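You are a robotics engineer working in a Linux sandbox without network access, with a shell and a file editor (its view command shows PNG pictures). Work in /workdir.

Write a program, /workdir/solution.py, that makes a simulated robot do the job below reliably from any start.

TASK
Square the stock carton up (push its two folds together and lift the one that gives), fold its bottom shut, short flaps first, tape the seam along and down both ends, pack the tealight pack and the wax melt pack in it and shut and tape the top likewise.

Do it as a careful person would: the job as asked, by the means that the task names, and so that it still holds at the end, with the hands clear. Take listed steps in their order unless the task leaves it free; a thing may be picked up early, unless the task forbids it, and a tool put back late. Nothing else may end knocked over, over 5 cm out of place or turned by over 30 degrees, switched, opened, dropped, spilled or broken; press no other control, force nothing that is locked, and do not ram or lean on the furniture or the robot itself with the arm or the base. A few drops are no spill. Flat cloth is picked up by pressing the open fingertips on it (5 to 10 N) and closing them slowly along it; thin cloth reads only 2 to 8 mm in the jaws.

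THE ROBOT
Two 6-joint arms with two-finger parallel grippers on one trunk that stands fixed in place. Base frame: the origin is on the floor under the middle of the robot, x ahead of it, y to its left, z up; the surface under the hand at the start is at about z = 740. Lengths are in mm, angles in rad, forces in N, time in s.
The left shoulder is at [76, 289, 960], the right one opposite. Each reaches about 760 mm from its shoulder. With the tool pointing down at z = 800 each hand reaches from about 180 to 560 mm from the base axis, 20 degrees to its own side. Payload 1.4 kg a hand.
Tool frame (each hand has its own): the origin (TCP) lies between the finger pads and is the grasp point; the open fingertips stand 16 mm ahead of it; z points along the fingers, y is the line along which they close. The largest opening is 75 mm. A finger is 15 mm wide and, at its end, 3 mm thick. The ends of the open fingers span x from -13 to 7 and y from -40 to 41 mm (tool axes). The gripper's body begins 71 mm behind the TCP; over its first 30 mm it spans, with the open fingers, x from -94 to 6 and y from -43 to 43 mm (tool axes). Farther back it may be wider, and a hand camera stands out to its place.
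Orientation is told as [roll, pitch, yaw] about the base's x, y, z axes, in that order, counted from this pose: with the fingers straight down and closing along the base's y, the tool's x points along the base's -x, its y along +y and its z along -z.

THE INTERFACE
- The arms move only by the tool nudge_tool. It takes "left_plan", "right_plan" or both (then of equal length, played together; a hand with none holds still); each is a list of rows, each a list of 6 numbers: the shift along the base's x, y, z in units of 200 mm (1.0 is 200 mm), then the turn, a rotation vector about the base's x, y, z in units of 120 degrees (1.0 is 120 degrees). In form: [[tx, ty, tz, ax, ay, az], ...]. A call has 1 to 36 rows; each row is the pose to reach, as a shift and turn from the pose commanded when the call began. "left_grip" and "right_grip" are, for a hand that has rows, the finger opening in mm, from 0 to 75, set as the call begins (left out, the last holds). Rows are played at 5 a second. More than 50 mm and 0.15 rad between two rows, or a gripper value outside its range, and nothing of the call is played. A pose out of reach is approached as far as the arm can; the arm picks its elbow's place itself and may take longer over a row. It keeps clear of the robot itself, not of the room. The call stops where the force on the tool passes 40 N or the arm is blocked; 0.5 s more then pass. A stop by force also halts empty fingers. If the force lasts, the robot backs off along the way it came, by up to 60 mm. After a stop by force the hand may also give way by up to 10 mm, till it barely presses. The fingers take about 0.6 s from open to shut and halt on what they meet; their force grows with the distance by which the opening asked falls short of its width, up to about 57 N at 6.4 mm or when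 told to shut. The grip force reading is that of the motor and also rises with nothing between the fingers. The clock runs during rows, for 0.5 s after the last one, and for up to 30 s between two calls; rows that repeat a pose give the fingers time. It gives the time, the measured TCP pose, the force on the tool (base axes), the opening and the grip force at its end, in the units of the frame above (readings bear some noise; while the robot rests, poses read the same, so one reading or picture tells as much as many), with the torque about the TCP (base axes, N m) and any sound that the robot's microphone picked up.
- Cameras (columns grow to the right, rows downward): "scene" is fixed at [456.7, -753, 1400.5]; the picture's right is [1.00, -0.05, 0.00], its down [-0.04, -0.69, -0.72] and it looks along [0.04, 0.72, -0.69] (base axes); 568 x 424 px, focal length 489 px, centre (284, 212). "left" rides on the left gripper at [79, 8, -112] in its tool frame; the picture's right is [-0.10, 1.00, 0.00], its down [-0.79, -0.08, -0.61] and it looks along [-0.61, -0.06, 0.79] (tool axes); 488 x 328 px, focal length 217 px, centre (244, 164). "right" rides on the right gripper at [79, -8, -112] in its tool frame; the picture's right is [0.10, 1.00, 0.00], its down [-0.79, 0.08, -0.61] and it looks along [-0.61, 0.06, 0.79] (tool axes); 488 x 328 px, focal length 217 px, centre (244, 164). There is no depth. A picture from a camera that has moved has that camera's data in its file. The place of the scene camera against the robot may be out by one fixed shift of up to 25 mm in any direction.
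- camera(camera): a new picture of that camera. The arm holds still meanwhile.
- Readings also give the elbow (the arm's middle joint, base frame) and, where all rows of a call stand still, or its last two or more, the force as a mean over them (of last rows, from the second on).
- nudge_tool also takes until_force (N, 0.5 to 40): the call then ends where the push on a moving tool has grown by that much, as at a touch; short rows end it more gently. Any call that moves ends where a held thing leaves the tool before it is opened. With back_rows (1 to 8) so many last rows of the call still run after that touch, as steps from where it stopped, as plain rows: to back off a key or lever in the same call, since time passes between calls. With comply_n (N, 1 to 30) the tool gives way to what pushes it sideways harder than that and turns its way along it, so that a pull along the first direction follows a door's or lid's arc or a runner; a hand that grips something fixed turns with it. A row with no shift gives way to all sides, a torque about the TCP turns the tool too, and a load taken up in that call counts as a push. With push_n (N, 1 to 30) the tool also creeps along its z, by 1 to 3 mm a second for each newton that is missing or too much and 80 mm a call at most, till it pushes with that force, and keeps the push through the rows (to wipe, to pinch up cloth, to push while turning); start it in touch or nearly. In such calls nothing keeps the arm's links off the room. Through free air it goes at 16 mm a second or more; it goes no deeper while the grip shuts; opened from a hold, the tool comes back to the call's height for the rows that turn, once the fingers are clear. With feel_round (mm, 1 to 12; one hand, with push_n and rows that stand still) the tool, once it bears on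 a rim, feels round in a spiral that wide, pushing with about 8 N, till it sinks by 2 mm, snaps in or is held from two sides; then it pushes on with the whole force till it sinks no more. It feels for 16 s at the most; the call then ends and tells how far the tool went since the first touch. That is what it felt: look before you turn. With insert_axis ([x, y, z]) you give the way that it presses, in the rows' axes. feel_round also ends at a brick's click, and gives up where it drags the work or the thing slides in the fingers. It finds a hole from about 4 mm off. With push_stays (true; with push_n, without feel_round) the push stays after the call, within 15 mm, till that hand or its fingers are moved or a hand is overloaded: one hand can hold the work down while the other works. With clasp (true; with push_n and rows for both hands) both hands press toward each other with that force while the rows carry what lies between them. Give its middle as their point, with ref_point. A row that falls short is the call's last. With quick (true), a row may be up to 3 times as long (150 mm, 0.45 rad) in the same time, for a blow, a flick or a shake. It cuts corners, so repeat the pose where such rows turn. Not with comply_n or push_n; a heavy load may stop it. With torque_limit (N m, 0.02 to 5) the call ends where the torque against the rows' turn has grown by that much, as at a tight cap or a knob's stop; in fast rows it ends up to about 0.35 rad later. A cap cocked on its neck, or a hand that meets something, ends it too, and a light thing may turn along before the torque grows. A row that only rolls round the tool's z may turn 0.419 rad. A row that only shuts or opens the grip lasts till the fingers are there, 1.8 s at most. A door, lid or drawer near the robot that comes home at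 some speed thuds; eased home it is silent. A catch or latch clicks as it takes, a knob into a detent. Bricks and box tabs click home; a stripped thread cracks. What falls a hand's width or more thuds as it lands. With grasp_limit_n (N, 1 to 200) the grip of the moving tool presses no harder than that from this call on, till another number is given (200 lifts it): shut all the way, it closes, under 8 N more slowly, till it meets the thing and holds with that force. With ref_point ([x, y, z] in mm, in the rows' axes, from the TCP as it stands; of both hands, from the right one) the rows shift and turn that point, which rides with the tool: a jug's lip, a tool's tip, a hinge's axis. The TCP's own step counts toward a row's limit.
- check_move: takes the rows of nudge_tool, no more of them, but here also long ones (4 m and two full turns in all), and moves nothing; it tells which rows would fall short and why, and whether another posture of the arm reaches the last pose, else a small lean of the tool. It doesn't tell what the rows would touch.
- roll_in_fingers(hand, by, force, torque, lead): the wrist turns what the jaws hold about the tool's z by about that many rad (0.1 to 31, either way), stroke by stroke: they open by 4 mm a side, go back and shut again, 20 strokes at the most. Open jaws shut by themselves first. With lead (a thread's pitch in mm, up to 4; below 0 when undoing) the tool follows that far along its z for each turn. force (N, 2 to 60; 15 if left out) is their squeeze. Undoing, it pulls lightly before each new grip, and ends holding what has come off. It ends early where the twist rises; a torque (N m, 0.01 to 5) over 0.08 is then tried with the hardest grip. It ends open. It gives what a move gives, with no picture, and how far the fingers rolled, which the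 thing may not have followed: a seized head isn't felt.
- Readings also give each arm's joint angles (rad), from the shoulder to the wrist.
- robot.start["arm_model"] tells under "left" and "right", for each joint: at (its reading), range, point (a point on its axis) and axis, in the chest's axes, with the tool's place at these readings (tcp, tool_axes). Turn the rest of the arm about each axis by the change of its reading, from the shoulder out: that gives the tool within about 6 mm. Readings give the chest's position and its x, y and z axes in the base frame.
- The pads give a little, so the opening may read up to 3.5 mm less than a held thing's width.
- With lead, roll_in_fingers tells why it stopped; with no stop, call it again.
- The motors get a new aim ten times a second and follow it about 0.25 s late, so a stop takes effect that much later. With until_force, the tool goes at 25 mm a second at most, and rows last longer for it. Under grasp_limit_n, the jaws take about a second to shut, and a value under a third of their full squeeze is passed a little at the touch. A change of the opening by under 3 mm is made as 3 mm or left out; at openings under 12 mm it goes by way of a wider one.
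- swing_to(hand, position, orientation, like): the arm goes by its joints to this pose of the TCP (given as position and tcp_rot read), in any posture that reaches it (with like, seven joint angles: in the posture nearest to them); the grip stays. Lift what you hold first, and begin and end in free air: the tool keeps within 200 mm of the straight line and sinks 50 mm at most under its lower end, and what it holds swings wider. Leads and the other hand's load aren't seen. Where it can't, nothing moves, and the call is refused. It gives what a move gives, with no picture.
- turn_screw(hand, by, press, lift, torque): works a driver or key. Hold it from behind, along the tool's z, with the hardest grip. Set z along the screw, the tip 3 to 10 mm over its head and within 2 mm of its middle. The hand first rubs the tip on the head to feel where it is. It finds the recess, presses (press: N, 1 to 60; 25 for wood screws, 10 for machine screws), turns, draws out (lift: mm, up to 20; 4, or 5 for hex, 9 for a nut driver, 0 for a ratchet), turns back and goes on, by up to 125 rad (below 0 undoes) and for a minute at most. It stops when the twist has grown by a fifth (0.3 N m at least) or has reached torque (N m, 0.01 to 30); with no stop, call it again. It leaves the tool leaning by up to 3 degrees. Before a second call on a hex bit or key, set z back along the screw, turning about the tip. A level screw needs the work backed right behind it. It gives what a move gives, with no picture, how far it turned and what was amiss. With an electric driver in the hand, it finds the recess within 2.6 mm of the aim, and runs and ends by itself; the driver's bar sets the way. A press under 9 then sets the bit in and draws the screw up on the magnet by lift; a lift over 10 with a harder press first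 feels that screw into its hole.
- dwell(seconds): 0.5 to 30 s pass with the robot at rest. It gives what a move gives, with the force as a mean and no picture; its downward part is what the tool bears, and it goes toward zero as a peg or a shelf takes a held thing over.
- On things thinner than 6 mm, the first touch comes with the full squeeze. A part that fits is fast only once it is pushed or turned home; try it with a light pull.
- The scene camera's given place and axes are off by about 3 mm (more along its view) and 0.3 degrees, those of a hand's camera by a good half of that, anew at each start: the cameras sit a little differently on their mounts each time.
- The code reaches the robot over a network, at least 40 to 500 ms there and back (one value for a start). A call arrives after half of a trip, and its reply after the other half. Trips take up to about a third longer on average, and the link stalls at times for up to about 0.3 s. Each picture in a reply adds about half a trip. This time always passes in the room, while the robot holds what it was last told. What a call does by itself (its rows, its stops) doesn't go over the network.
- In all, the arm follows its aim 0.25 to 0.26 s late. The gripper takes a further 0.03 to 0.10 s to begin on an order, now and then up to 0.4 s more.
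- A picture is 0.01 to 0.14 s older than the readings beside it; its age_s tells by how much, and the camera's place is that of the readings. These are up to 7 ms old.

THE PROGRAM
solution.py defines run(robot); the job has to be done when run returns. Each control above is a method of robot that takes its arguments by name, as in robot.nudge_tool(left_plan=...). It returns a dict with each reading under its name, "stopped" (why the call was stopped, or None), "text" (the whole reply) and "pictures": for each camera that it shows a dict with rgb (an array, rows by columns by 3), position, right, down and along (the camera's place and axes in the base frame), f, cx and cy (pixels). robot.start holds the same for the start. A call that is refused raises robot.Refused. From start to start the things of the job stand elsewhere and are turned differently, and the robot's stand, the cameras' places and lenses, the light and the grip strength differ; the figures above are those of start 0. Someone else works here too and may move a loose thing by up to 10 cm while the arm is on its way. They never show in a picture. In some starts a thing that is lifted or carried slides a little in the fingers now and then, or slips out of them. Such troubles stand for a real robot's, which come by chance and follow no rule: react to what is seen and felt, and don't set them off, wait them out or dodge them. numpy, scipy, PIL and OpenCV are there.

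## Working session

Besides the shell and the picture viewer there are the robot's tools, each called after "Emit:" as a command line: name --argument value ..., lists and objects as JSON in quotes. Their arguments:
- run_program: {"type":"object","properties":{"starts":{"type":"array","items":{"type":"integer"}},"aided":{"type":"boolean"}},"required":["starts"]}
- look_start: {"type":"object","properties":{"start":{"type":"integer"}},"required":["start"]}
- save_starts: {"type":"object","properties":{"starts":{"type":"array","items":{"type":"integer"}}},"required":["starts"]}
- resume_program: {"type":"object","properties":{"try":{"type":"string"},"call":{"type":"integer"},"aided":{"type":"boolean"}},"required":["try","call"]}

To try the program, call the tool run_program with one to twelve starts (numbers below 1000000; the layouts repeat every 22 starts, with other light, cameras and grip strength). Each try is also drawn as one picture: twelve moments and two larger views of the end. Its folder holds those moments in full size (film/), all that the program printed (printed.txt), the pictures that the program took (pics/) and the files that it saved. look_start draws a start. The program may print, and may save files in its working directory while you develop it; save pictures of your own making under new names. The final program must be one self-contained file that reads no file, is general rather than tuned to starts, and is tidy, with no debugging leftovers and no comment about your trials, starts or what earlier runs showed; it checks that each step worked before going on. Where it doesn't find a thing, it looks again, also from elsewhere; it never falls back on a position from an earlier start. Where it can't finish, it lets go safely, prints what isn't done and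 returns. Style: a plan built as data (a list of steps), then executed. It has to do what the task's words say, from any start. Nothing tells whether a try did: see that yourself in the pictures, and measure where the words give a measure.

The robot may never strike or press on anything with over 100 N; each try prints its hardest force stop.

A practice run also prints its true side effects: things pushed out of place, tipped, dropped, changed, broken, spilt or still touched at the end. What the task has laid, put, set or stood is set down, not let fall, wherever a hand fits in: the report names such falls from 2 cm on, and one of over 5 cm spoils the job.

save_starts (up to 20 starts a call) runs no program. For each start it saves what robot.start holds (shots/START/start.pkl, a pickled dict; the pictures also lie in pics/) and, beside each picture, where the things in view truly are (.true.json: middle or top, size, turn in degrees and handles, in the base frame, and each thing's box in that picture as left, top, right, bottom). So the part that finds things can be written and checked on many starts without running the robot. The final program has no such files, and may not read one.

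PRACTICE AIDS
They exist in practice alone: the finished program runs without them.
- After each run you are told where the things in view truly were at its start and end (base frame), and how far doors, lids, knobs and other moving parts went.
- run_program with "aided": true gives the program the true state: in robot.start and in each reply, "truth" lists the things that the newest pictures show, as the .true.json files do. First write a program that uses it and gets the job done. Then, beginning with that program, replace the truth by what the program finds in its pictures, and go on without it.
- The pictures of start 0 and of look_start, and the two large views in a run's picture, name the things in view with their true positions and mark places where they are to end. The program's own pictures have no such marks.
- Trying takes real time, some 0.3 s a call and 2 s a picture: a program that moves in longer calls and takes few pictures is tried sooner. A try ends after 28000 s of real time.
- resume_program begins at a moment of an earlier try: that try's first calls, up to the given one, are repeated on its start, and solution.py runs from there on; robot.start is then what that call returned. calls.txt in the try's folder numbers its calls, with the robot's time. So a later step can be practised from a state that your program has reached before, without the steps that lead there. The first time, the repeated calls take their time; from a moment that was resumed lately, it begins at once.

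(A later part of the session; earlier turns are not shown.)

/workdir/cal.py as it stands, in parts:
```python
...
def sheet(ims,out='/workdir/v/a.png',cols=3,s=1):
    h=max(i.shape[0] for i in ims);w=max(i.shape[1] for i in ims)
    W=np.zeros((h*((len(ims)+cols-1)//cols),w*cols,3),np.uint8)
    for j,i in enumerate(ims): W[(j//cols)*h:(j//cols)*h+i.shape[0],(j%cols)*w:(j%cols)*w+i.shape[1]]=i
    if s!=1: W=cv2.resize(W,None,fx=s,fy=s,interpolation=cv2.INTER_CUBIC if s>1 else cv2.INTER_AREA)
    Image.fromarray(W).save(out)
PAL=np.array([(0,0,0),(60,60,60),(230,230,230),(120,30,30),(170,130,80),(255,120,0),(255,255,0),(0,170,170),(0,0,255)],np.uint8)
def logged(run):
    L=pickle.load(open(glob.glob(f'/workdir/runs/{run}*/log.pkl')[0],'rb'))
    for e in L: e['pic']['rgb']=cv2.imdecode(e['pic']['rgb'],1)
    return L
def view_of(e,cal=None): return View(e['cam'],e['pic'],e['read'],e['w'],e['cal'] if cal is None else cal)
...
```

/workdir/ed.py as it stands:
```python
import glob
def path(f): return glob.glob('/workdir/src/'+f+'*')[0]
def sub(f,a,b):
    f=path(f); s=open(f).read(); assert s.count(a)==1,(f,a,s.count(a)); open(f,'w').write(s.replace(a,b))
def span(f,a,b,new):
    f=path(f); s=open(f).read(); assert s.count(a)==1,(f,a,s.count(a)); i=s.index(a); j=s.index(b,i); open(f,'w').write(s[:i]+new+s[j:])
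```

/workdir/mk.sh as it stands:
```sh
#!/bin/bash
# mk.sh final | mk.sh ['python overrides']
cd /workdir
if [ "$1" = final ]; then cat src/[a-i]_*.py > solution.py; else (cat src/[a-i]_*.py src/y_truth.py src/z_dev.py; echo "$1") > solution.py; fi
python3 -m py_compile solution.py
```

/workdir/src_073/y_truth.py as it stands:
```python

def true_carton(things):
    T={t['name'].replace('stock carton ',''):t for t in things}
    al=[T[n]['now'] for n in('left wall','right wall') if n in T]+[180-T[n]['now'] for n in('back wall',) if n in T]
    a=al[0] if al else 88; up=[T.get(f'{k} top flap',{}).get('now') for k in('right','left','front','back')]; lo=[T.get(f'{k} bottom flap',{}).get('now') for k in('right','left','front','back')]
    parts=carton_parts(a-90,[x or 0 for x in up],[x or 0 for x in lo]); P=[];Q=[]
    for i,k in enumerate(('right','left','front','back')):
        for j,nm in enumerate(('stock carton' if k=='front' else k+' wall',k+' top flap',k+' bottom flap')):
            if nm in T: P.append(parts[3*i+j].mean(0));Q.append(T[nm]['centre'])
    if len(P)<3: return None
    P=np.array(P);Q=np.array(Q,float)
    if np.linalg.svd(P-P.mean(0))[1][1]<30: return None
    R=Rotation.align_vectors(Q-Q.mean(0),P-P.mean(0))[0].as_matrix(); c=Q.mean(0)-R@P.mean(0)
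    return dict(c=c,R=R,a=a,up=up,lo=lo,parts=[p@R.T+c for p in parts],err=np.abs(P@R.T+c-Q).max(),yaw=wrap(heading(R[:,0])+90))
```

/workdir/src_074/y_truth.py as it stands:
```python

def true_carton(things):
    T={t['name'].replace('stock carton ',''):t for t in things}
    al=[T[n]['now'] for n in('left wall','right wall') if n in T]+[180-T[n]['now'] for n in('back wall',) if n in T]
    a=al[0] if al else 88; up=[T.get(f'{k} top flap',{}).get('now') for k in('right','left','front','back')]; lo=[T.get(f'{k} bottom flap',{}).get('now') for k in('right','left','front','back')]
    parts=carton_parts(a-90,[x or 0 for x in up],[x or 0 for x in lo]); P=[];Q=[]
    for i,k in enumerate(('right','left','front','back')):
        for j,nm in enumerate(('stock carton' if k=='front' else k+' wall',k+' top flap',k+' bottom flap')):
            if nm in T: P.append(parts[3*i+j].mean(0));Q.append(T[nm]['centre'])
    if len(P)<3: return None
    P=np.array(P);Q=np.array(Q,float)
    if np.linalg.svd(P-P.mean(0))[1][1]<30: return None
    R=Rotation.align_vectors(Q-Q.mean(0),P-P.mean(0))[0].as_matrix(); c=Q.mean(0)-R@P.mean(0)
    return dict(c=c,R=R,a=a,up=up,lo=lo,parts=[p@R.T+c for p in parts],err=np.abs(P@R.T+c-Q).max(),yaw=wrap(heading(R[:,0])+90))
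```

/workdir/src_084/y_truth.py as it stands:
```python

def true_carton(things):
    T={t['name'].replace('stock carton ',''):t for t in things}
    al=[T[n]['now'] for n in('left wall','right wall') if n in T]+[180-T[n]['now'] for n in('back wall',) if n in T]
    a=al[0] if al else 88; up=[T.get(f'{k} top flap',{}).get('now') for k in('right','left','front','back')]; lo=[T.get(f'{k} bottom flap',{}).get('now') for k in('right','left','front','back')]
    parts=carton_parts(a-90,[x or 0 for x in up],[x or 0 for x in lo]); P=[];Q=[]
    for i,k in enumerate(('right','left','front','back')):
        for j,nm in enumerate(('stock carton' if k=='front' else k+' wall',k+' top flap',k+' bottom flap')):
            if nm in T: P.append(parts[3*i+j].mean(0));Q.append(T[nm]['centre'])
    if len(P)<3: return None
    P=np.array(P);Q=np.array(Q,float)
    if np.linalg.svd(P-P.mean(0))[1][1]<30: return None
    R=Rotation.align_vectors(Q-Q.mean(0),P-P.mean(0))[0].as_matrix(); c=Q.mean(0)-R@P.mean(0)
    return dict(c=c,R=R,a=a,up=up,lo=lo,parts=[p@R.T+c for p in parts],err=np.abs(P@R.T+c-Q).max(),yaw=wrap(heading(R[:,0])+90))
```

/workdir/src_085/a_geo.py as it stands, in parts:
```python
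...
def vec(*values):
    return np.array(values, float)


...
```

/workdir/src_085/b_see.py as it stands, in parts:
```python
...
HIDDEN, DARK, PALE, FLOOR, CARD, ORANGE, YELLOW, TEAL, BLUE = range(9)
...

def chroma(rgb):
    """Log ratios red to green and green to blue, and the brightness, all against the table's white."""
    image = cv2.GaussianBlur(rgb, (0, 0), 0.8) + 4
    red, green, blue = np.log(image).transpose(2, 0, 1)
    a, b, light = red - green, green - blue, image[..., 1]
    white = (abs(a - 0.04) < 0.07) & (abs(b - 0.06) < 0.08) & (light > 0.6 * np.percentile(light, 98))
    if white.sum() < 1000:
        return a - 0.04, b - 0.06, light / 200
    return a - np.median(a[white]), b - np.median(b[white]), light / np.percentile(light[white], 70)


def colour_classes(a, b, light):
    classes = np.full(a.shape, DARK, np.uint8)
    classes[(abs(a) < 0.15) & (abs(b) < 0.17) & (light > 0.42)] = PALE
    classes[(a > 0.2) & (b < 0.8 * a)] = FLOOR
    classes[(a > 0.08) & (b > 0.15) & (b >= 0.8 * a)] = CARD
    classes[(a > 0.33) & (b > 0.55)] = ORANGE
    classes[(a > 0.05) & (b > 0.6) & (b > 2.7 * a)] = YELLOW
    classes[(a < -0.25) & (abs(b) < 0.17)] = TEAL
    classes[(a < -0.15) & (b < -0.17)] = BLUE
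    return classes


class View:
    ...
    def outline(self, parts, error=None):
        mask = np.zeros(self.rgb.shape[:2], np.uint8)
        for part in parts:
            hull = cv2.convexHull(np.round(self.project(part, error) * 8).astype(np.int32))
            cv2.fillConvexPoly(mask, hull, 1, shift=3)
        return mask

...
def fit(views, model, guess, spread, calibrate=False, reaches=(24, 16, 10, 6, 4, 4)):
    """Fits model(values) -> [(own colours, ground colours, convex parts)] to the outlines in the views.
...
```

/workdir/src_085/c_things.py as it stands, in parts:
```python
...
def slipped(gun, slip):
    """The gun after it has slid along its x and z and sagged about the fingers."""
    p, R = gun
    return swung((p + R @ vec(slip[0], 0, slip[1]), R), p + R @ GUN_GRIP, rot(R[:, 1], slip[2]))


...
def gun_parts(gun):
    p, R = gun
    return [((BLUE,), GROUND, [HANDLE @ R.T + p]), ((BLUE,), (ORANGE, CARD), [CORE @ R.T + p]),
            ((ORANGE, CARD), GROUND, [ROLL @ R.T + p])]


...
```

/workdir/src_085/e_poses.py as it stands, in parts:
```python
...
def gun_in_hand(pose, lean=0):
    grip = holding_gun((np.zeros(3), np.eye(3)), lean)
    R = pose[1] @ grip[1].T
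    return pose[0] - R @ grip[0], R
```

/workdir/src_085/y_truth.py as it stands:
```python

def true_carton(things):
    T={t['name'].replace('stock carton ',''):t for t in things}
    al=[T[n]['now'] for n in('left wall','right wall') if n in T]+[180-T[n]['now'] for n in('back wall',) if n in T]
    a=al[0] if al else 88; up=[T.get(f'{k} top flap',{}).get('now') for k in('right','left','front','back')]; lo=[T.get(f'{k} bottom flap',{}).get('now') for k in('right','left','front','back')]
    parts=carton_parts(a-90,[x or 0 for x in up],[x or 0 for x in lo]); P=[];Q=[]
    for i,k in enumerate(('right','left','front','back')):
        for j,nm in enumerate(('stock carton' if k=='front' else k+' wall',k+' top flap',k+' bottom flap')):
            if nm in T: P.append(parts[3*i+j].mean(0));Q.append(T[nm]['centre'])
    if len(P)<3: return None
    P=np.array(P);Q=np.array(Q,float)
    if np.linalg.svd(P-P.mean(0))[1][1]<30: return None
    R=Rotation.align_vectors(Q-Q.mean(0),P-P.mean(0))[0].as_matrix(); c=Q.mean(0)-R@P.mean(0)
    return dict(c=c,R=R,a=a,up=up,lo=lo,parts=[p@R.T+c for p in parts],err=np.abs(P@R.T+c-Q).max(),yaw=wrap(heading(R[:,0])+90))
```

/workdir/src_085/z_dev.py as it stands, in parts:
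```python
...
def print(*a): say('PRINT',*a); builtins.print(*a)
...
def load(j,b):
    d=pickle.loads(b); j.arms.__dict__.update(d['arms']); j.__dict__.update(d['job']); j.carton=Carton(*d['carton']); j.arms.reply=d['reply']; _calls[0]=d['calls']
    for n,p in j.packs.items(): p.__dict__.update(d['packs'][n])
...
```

```bash
cd /workdir && cat > t13.py <<'E'
from cal import *
run=sys.argv[1]; ks=[int(k) for k in sys.argv[2].split(',')]
L=logged(run); ims=[]
for k in ks:
    v=view_of(L[k]); ims+=[np.clip(v.rgb,0,255).astype(np.uint8),PAL[v.classes]]
sheet(ims,cols=4,s=0.8)
E
python3 t13.py 086_start236 37,38,39,40,41,42
```

```text
(no output)
```

View /workdir/v/a.png

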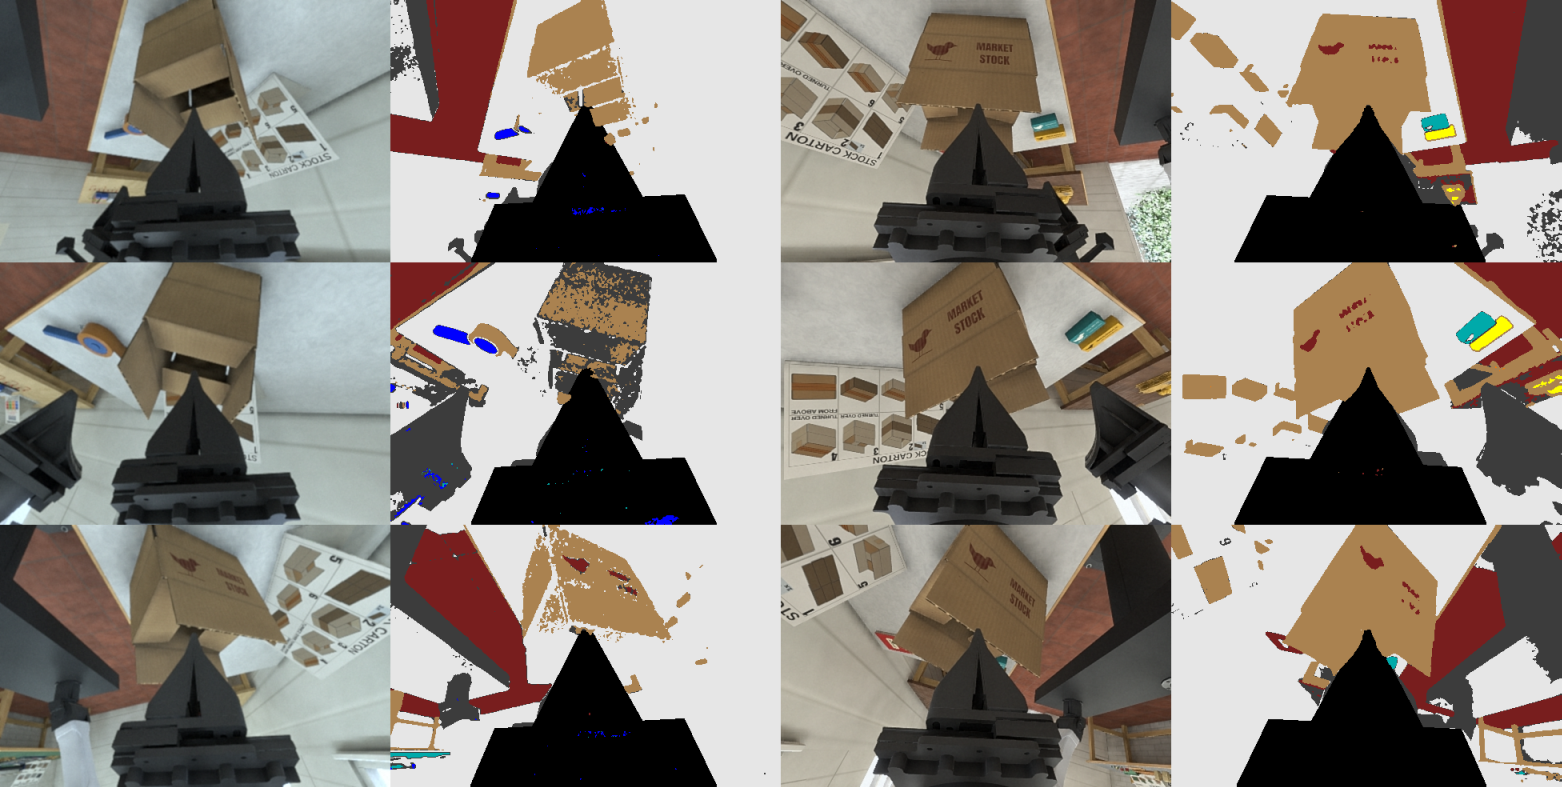

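```bash
cd /workdir && ls shots | tr '\n' ' '; cat > t14.py <<'E'
from cal import *
import re
def ab(rgb):
    image=cv2.GaussianBlur(np.asarray(rgb,np.float32),(0,0),0.8)+4
    r,g,b=np.log(image).transpose(2,0,1); return r-g,g-b,image[...,1]
def mode(rgb):
    a,b,l=ab(rgb); m=(l>0.6*np.percentile(l,98))&(abs(a)<0.25)&(abs(b)<0.25)
    H,ea,eb=np.histogram2d(a[m],b[m],50,[(-.25,.25)]*2); H=cv2.GaussianBlur(H,(0,0),2); i,j=np.unravel_index(H.argmax(),H.shape)
    return ea[i]+.005,eb[j]+.005,np.percentile(l,98)
if __name__=='__main__':
    seen=set()
    for d in sorted(glob.glob('runs/0[6-9]*_start*')):
        s=int(d.split('start')[1]); f=sorted(glob.glob(d+'/pics/0*_left.png'))
        if s in seen or len(f)<8: continue
        seen.add(s); o=''
        for h in HANDS:
            M=np.array([mode(Image.open(x).convert('RGB')) for x in sorted(glob.glob(d+f'/pics/0*_{h}.png'))[1:5]])
            o+=' %s %4d %4d (%d %d) L%d |'%(h[0],*(100*np.median(M[:,:2],0)),*(100*np.ptp(M[:,:2],0)),np.median(M[:,2]))
        print('%3d'%s,o,end='\n' if len(seen)%2==0 else '   ')
E
python3 t14.py
```

```text
0 1 10 11 12 13 14 15 16 17 18 19 2 20 21 3 4 5 6 7 8 9  11  l    2    6 (0 0) L195 | r    2    6 (1 3) L199 |    12  l    4    9 (0 1) L214 | r    4    7 (0 0) L216 |
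 16  l    3    6 (1 1) L215 | r    0    3 (1 0) L217 |    17  l    3    7 (1 3) L152 | r    8    8 (2 2) L199 |
 18  l    3    6 (1 3) L194 | r    3    5 (1 1) L216 |    19  l    3    9 (0 1) L214 | r    5    8 (1 3) L203 |
 20  l    4    7 (1 3) L210 | r    3    6 (1 4) L191 |    21  l    1    6 (0 1) L209 | r    4    8 (1 2) L202 |
110  l    2    4 (1 3) L200 | r    3    7 (1 3) L201 |   111  l    4    7 (0 1) L212 | r    4    8 (1 3) L202 |
112  l    4    9 (2 4) L213 | r    1    6 (3 4) L207 |   113  l    4    7 (0 2) L205 | r    6    7 (0 0) L163 |
114  l    6    4 (1 0) L197 | r    4    8 (1 2) L203 |   115  l    4    4 (0 1) L206 | r    2    4 (1 3) L201 |
116  l    4    7 (0 2) L199 | r    2    7 (1 2) L210 |   117  l    3    5 (0 0) L192 | r    5    8 (0 1) L184 |
118  l    6   10 (2 3) L216 | r    7   11 (3 2) L195 |   119  l    4    9 (1 3) L222 | r    9   10 (1 1) L196 |
121  l    1    5 (1 1) L197 | r    1    5 (3 3) L200 |   122  l    8   12 (1 3) L227 | r    7    9 (1 0) L196 |
208  l   -1    4 (0 1) L202 | r    2    6 (1 2) L200 |   209  l    7   10 (0 0) L232 | r    4    6 (1 1) L195 |
210  l    4    8 (1 3) L223 | r    3    5 (0 0) L225 |   211  l    2    6 (1 2) L206 | r    2    4 (2 2) L212 |
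212  l    9    9 (0 0) L210 | r    8    7 (1 2) L219 |   213  l   -2    1 (1 1) L210 | r    5    8 (1 2) L228 |
214  l    3    9 (1 2) L208 | r    2    5 (1 1) L216 |   215  l   -2    4 (1 1) L216 | r    3    8 (1 1) L211 |
216  l    4    7 (0 2) L200 | r   -1    7 (0 0) L225 |   217  l    1    5 (1 1) L209 | r    1    6 (1 1) L222 |
218  l    3    7 (0 1) L222 | r    3    6 (1 2) L187 |   219  l    5    7 (0 0) L192 | r    4    7 (1 1) L203 |
220  l    4    6 (2 3) L216 | r    4    5 (2 4) L226 |   221  l    4    8 (0 1) L194 | r    3    7 (1 2) L208 |
222  l    2    4 (1 2) L212 | r    4    8 (1 2) L220 |   223  l    4    7 (1 3) L198 | r    3    8 (0 1) L198 |
224  l    4    5 (0 1) L211 | r    7    8 (2 2) L221 |   225  l    2    6 (1 1) L203 | r    5    7 (3 3) L167 |
226  l    7    9 (0 1) L198 | r    5    9 (2 1) L215 |   227  l    3    8 (1 1) L227 | r    2    6 (1 1) L207 |
228  l    1    6 (1 1) L211 | r    0    4 (0 1) L209 |   229  l    3    7 (1 2) L191 | r    2    7 (1 2) L192 |
230  l    7   10 (0 0) L188 | r    1    5 (1 2) L193 |   231  l    2    6 (0 1) L201 | r   -4    0 (1 2) L213 |
232  l    5    9 (2 4) L221 | r    5    7 (0 1) L224 |   233  l    2    6 (1 2) L215 | r    0    3 (2 1) L218 |
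234  l   -6    1 (1 1) L212 | r    6    6 (2 3) L189 |   235  l    4    8 (1 1) L225 | r    2    7 (1 2) L211 |
236  l   -7    0 (1 3) L220 | r    1    5 (1 1) L200 |   237  l    7    8 (2 3) L213 | r    6    7 (2 3) L213 |
238  l    3    5 (0 2) L213 | r    2    6 (1 0) L214 |   239  l    1    4 (0 0) L205 | r    0    5 (1 1) L218 |
240  l    5    9 (1 1) L200 | r    3    7 (0 1) L230 |   241  l   -4    2 (0 1) L214 | r   -2    4 (1 2) L198 |
242  l    4    6 (0 1) L198 | r    1    5 (1 1) L222 |   243  l    0    4 (1 2) L226 | r   -2    1 (2 3) L209 |
```

```bash
cd /workdir && cat > t15.py <<'E'
from t14 import *
from multiprocessing import Pool
def white_of(rgb):
    a,b,l=ab(rgb); m=(abs(a-.03)<.17)&(abs(b-.06)<.13)&(l>0.6*np.percentile(l,98)); return np.median(a[m]),np.median(b[m])
def job(d):
    L=pickle.load(open(d+'/log.pkl','rb')); W={}; R=[]
    for k,e in enumerate(L):
        e['pic']['rgb']=cv2.imdecode(e['pic']['rgb'],1); h=e['cam']
        if h not in W: W[h]=white_of(e['pic']['rgb'])
        if not e['where'].startswith(('see_carton','confirm')) or not e['truth']: continue
        C=true_carton(e['truth'])
        if not C: continue
        v=view_of(e); ins=(cv2.erode(v.outline(C['parts']),np.ones((15,15)))>0)&(v.classes!=HIDDEN)
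        if ins.sum()<2000: continue
        a,b,l=ab(e['pic']['rgb']); wa,wb=W[h]
        m=(abs(a-wa)<.07)&(abs(b-wb)<.08)&(l>0.6*np.percentile(l,98))
        ln=l/np.percentile(l[m],70) if m.sum()>1000 else l/200
        da,db=(np.median(a[m])-wa,np.median(b[m])-wb) if m.sum()>1000 else (0,0)
        c1=colour_classes(a-wa-da,b-wb-db,ln); c2=colour_classes(a-wa,b-wb,ln)
        R.append([np.isin(c[ins],(CARD,ORANGE,FLOOR)).mean() for c in (v.classes,c1,c2)]+[da,db,m.sum(),np.percentile((a-wa)[ins&(c2==CARD)],3),np.percentile((b-wb)[ins&(c2==CARD)],3),np.percentile(l[m],70) if m.sum()>1000 else 200])
    R=np.array(R); 
    return f"{d[5:]} W{np.round(100*np.array(list(W.values()))).astype(int).tolist()} mean {np.round(100*R[:,:3].mean(0))} p5 {np.round(100*np.percentile(R[:,:3],5,axis=0))} da {100*R[:,3].min():.0f}..{100*R[:,3].max():.0f} db {100*R[:,4].min():.0f}..{100*R[:,4].max():.0f} n{R[:,5].min():.0f} card a{100*np.percentile(R[:,6],10):.0f} b{100*np.percentile(R[:,7],10):.0f} L{R[:,8].min():.0f}..{R[:,8].max():.0f}"
if __name__=='__main__':
    with Pool(6) as p: print('\n'.join(p.map(job,sorted(glob.glob('runs/08[46]_start*')+glob.glob('runs/074_start11[89]')))))
E
time python3 t15.py
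```

```text
074_start118 W[[5, 9], [7, 11]] mean [97. 97. 97.] p5 [91. 90. 91.] da -0..2 db -0..4 n37936 card a15 b21 L163..219
074_start119 W[[5, 9], [9, 10]] mean [97. 97. 97.] p5 [91. 90. 91.] da -0..2 db -0..4 n39169 card a16 b22 L160..220
084_start220 W[[5, 7], [5, 6]] mean [98. 98. 98.] p5 [91. 91. 91.] da -1..2 db -1..4 n41379 card a15 b21 L169..222
084_start221 W[[4, 8], [3, 7]] mean [98. 98. 98.] p5 [91. 91. 91.] da -0..2 db -1..3 n40029 card a16 b22 L163..222
084_start222 W[[2, 4], [5, 8]] mean [98. 98. 98.] p5 [91. 91. 91.] da -0..2 db -0..3 n38684 card a16 b22 L168..215
084_start223 W[[4, 8], [4, 9]] mean [97. 97. 97.] p5 [89. 89. 89.] da -0..2 db -0..4 n40575 card a15 b21 L160..209
084_start224 W[[4, 5], [8, 8]] mean [98. 98. 98.] p5 [92. 92. 92.] da -1..1 db -1..4 n41546 card a16 b22 L173..222
084_start225 W[[2, 6], [5, 7]] mean [97. 97. 97.] p5 [90. 90. 91.] da -1..2 db -0..3 n39776 card a16 b22 L144..213
084_start226 W[[8, 10], [6, 10]] mean [97. 97. 97.] p5 [92. 92. 92.] da -0..2 db -1..3 n38084 card a16 b22 L164..213
084_start227 W[[3, 8], [2, 7]] mean [98. 98. 98.] p5 [91. 91. 91.] da -0..2 db -1..2 n36864 card a16 b22 L184..228
084_start228 W[[1, 6], [-1, 4]] mean [97. 97. 97.] p5 [90. 90. 90.] da 0..1 db -0..3 n40091 card a16 b22 L179..220
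084_start229 W[[2, 6], [3, 7]] mean [97. 97. 98.] p5 [91. 91. 91.] da -0..2 db -0..3 n38523 card a16 b22 L157..201
084_start230 W[[7, 10], [1, 6]] mean [97. 97. 97.] p5 [91. 91. 91.] da -0..2 db -0..3 n35756 card a16 b22 L165..203
084_start231 W[[2, 7], [-5, 0]] mean [98. 98. 98.] p5 [90. 90. 90.] da -0..2 db 0..3 n44110 card a16 b22 L170..206
086_start236 W[[-8, -1], [1, 5]] mean [ 88. 100. 100.] p5 [46. 99. 99.] da -0..1 db -0..3 n50501 card a16 b22 L177..229
real	0m11.295s
user	0m21.579s
sys	0m0.597s
```

```bash
cd /workdir && cat > e.py <<'E'
from ed import *
span('b','def chroma(','def colour_classes','''def chroma(rgb):
    """Log ratios red to green and green to blue, and the brightness, all against the table's white."""
    image = cv2.GaussianBlur(rgb, (0, 0), 0.8) + 4
    red, green, blue = np.log(image).transpose(2, 0, 1)
    a, b, light = red - green - 0.03, green - blue - 0.06, image[..., 1] / 200
    bright = light > 0.6 * np.percentile(light, 98)
    for most_a, most_b in ((0.2, 0.14), (0.07, 0.08)):
        white = bright & (abs(a) < most_a) & (abs(b) < most_b)
        if white.sum() > 1000:
            a, b, light = a - np.median(a[white]), b - np.median(b[white]), light / np.percentile(light[white], 70)
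    return a, b, light


''')
E
python3 e.py; cat > t16.py <<'E'
from t14 import *
from multiprocessing import Pool
def job(d):
    o=d[5:]
    for h in HANDS:
        R=[]
        fs=sorted(glob.glob(d+f'/pics/*_{h}.png'))
        for f in fs:
            rgb=np.asarray(Image.open(f).convert('RGB'),np.float32); a,b,l=ab(rgb); A,B,Ln=chroma(rgb)
            R.append([(a-A)[0,0],(b-B)[0,0],(l/Ln)[0,0]/100])
        R=100*np.array(R); m=np.median(R,0); o+=f" | {h[0]} W{m.round()} lo{(R.min(0)-m).round()} hi{(R.max(0)-m).round()} {fs[R[:,1].argmax()][-14:-4]}"
    return o
if __name__=='__main__':
    with Pool(6) as p: print('\n'.join(p.map(job,sorted(glob.glob('runs/085_start*')+glob.glob('runs/075_start212')))))
E
python3 t16.py
```

```text
075_start212 | l W[ 10.  10. 190.] lo[ -1.  -2. -24.] hi[ 1.  1. 26.] s/196_left | r W[  9.   8. 206.] lo[ -7.  -7. -22.] hi[ 1.  1. 49.] /267_right
085_start232 | l W[  6.  10. 200.] lo[ -3.  -4. -26.] hi[ 1.  2. 40.] s/105_left | r W[  6.   9. 203.] lo[ -6.  -9. -19.] hi[ 1.  4. 55.] /130_right
085_start233 | l W[  3.   7. 199.] lo[ -2.  -2. -23.] hi[ 1.  1. 20.] s/193_left | r W[  1.   5. 201.] lo[ -3.  -5. -20.] hi[ 1.  2. 49.] /146_right
085_start234 | l W[ -5.   3. 192.] lo[ -1.  -3. -24.] hi[ 1.  2. 25.] s/202_left | r W[  7.   8. 179.] lo[ -6.  -8. -13.] hi[ 1.  2. 67.] /154_right
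085_start235 | l W[  6.   9. 209.] lo[ -1.  -2. -25.] hi[ 1.  1. 31.] s/292_left | r W[  3.   9. 195.] lo[ -4.  -9. -22.] hi[ 1.  1. 64.] /127_right
085_start236 | l W[ -8.   1. 205.] lo[ -1.  -2. -15.] hi[ 1.  2. 23.] s/250_left | r W[  2.   7. 191.] lo[ -1.  -3. -24.] hi[ 1.  1. 17.] /142_right
085_start237 | l W[  8.  10. 192.] lo[ -1.  -2. -17.] hi[ 1.  2. 17.] s/286_left | r W[  8.   9. 200.] lo[ -8.  -9. -18.] hi[ 1.  2. 59.] /121_right
085_start238 | l W[  4.   7. 197.] lo[ -1.  -2. -32.] hi[ 1.  2. 21.] s/197_left | r W[  3.   7. 188.] lo[ -4.  -7. -27.] hi[ 1.  3. 71.] /150_right
085_start239 | l W[  2.   6. 181.] lo[ -1.  -2. -19.] hi[ 2.  1. 20.] s/310_left | r W[  1.   7. 201.] lo[ -3.  -6. -27.] hi[ 1.  1. 57.] /134_right
085_start240 | l W[  6.  10. 185.] lo[ -1.  -2. -29.] hi[ 2.  2. 27.] s/309_left | r W[  4.   8. 217.] lo[ -4.  -8. -22.] hi[ 1.  1. 42.] /133_right
085_start241 | l W[ -3.   3. 193.] lo[ -1.  -2. -26.] hi[ 1.  2. 20.] s/295_left | r W[ -2.   5. 181.] lo[ -3.  -7. -24.] hi[ 1.  2. 70.] /132_right
085_start242 | l W[  5.   7. 180.] lo[ -1.  -2. -16.] hi[ 1.  1. 19.] s/189_left | r W[  2.   6. 202.] lo[ -2.  -6. -17.] hi[ 1.  2. 56.] /142_right
085_start243 | l W[  1.   7. 197.] lo[ -1.  -3. -14.] hi[ 1.  2. 26.] s/308_left | r W[ -3.   1. 196.] lo[ -1.  -2. -15.] hi[ 3.  2. 63.] /131_right
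```

```bash
cd /workdir && cat > t17.py <<'E'
from cal import *
exec(open('src/e_poses.py').read())
from multiprocessing import Pool
import cal
new=cal.chroma
def old(rgb):
    image = cv2.GaussianBlur(rgb, (0, 0), 0.8) + 4
    red, green, blue = np.log(image).transpose(2, 0, 1)
    a, b, light = red - green, green - blue, image[..., 1]
    white = (abs(a - 0.04) < 0.07) & (abs(b - 0.06) < 0.08) & (light > 0.6 * np.percentile(light, 98))
    if white.sum() < 1000:
        return a - 0.04, b - 0.06, light / 200
    return a - np.median(a[white]), b - np.median(b[white]), light / np.percentile(light[white], 70)
def sat(rgb):
    image = cv2.GaussianBlur(rgb, (0, 0), 0.8) + 4
    red, green, blue = np.log(image).transpose(2, 0, 1)
    a, b, light = red - green - 0.03, green - blue - 0.06, image[..., 1] / 200
    lit=image.max(2)<250
    bright = lit&(light > 0.6 * np.percentile(light[lit], 98))
    for most_a, most_b in ((0.2, 0.14), (0.07, 0.08)):
        white = bright & (abs(a) < most_a) & (abs(b) < most_b)
        if white.sum() > 1000:
            a, b, light = a - np.median(a[white]), b - np.median(b[white]), light / np.percentile(light[white], 70)
    return a, b, light
def job(d):
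    L=pickle.load(open(d+'/log.pkl','rb')); o=[]
    for k,e in enumerate(L):
        if not e['where'].startswith(('see_slip','_ss')): continue
        if e['read'][0][2]<1000: continue
        e['pic']['rgb']=cv2.imdecode(e['pic']['rgb'],1); s=f'{d[14:]} #{k}'
        for f in (old,new,sat):
            cal.chroma=f; v=view_of(e); held=gun_in_hand(v.pose,0)
            fits=[fit([v],lambda slip:gun_parts(slipped(held,slip)),vec(0,0,sag),vec(6,4,10)) for sag in (0,14,28)]
            x,q=max(fits,key=lambda r:r[1]); s+=f' {x.round().astype(int)} {q:.2f}'
        o.append(s)
    return '\n'.join(o)
if __name__=='__main__':
    with Pool(6) as p: print('\n'.join(p.map(job,sorted(glob.glob('runs/084_start*')))))
E
python3 t17.py
```

```text
220 #57 [ 3  2 -1] 0.70 [ 3  2 -1] 0.71 [ 3  2 -1] 0.77
220 #110 [3 1 5] 0.83 [3 1 5] 0.83 [3 1 5] 0.83
221 #49 [ 2  1 -1] 0.82 [ 2  1 -1] 0.82 [2 1 0] 0.86
221 #108 [2 1 0] 0.90 [2 1 0] 0.90 [ 3  1 -1] 0.90
222 #57 [2 1 2] 0.81 [2 1 2] 0.81 [2 1 3] 0.85
222 #110 [12 -9 34] 0.68 [ 12 -10  33] 0.67 [11 -6 39] 0.57
222 #121 [3 1 0] 0.82 [3 1 0] 0.80 [3 1 0] 0.89
223 #46 [1 0 0] 0.84 [1 0 0] 0.86 [ 2  0 -1] 0.83
223 #99 [ 2  0 -1] 0.86 [ 2  0 -1] 0.85 [ 2  0 -1] 0.85
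224 #56 [ 4  1 -1] 0.72 [ 4  1 -1] 0.72 [ 4  1 -2] 0.81
224 #109 [ 5  2 -1] 0.79 [ 5  2 -1] 0.79 [ 5  1 -1] 0.82
225 #52 [0 1 4] 0.78 [0 1 4] 0.80 [0 1 4] 0.80
225 #105 [ 1  3 -1] 0.85 [ 1  3 -1] 0.83 [ 1  3 -1] 0.83
226 #49 [ 3  0 -2] 0.64 [ 3  0 -1] 0.65 [ 3  1 -1] 0.78
226 #103 [2 1 0] 0.84 [2 0 0] 0.80 [3 0 0] 0.90
227 #49 [4 1 1] 0.82 [4 1 1] 0.82 [5 1 0] 0.85
227 #102 [4 1 1] 0.85 [4 1 1] 0.85 [4 1 1] 0.90
228 #45 [3 2 0] 0.82 [3 2 0] 0.82 [3 2 0] 0.81
228 #98 [3 0 0] 0.88 [3 0 0] 0.87 [3 0 0] 0.91
229 #45 [2 1 0] 0.79 [2 1 0] 0.79 [2 1 0] 0.79
229 #99 [2 1 0] 0.85 [2 1 0] 0.85 [2 1 0] 0.88
230 #49 [4 0 0] 0.77 [4 0 0] 0.77 [3 0 0] 0.85
230 #116 [3 1 0] 0.85 [3 1 0] 0.85 [3 2 0] 0.91
231 #49 [ 5  1 -1] 0.81 [ 5  0 -1] 0.82 [ 5  1 -1] 0.81
231 #102 [3 2 4] 0.81 [3 2 4] 0.83 [3 2 3] 0.85
```

```bash
cd /workdir && cat > e.py <<'E'
from ed import *
sub('b','''    bright = light > 0.6 * np.percentile(light, 98)
''','''    unclipped = image.max(2) < 252
    bright = unclipped & (light > 0.6 * np.percentile(light[unclipped], 98))
''')
E
python3 e.py; python3 t16.py | cut -c1-150 | head -5; ./mk.sh 'TRUST_TAPE=False'
```

```text
075_start212 | l W[ 10.  10. 190.] lo[ -1.  -2. -24.] hi[ 1.  1. 26.] s/196_left | r W[  9.   8. 204.] lo[ -1.  -2. -53.] hi[ 1.  1. 23.] /429_right
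085_start232 | l W[  6.  10. 200.] lo[ -3.  -4. -26.] hi[ 1.  2. 39.] s/105_left | r W[  7.   9. 201.] lo[ -1.  -1. -41.] hi[ 1.  3. 26.] /202_right
085_start233 | l W[  3.   7. 199.] lo[ -2.  -2. -23.] hi[ 1.  1. 21.] s/193_left | r W[  1.   5. 199.] lo[ -1.  -2. -24.] hi[ 1.  1. 30.] /146_right
085_start234 | l W[ -5.   3. 192.] lo[ -1.  -3. -24.] hi[ 1.  2. 25.] s/202_left | r W[  7.   8. 179.] lo[ -6.  -8. -13.] hi[ 1.  2. 65.] /154_right
085_start235 | l W[  6.   9. 209.] lo[ -1.  -2. -25.] hi[ 1.  1. 20.] s/176_left | r W[  3.   9. 193.] lo[ -1.  -2. -43.] hi[ 1.  2. 28.] /201_right
```

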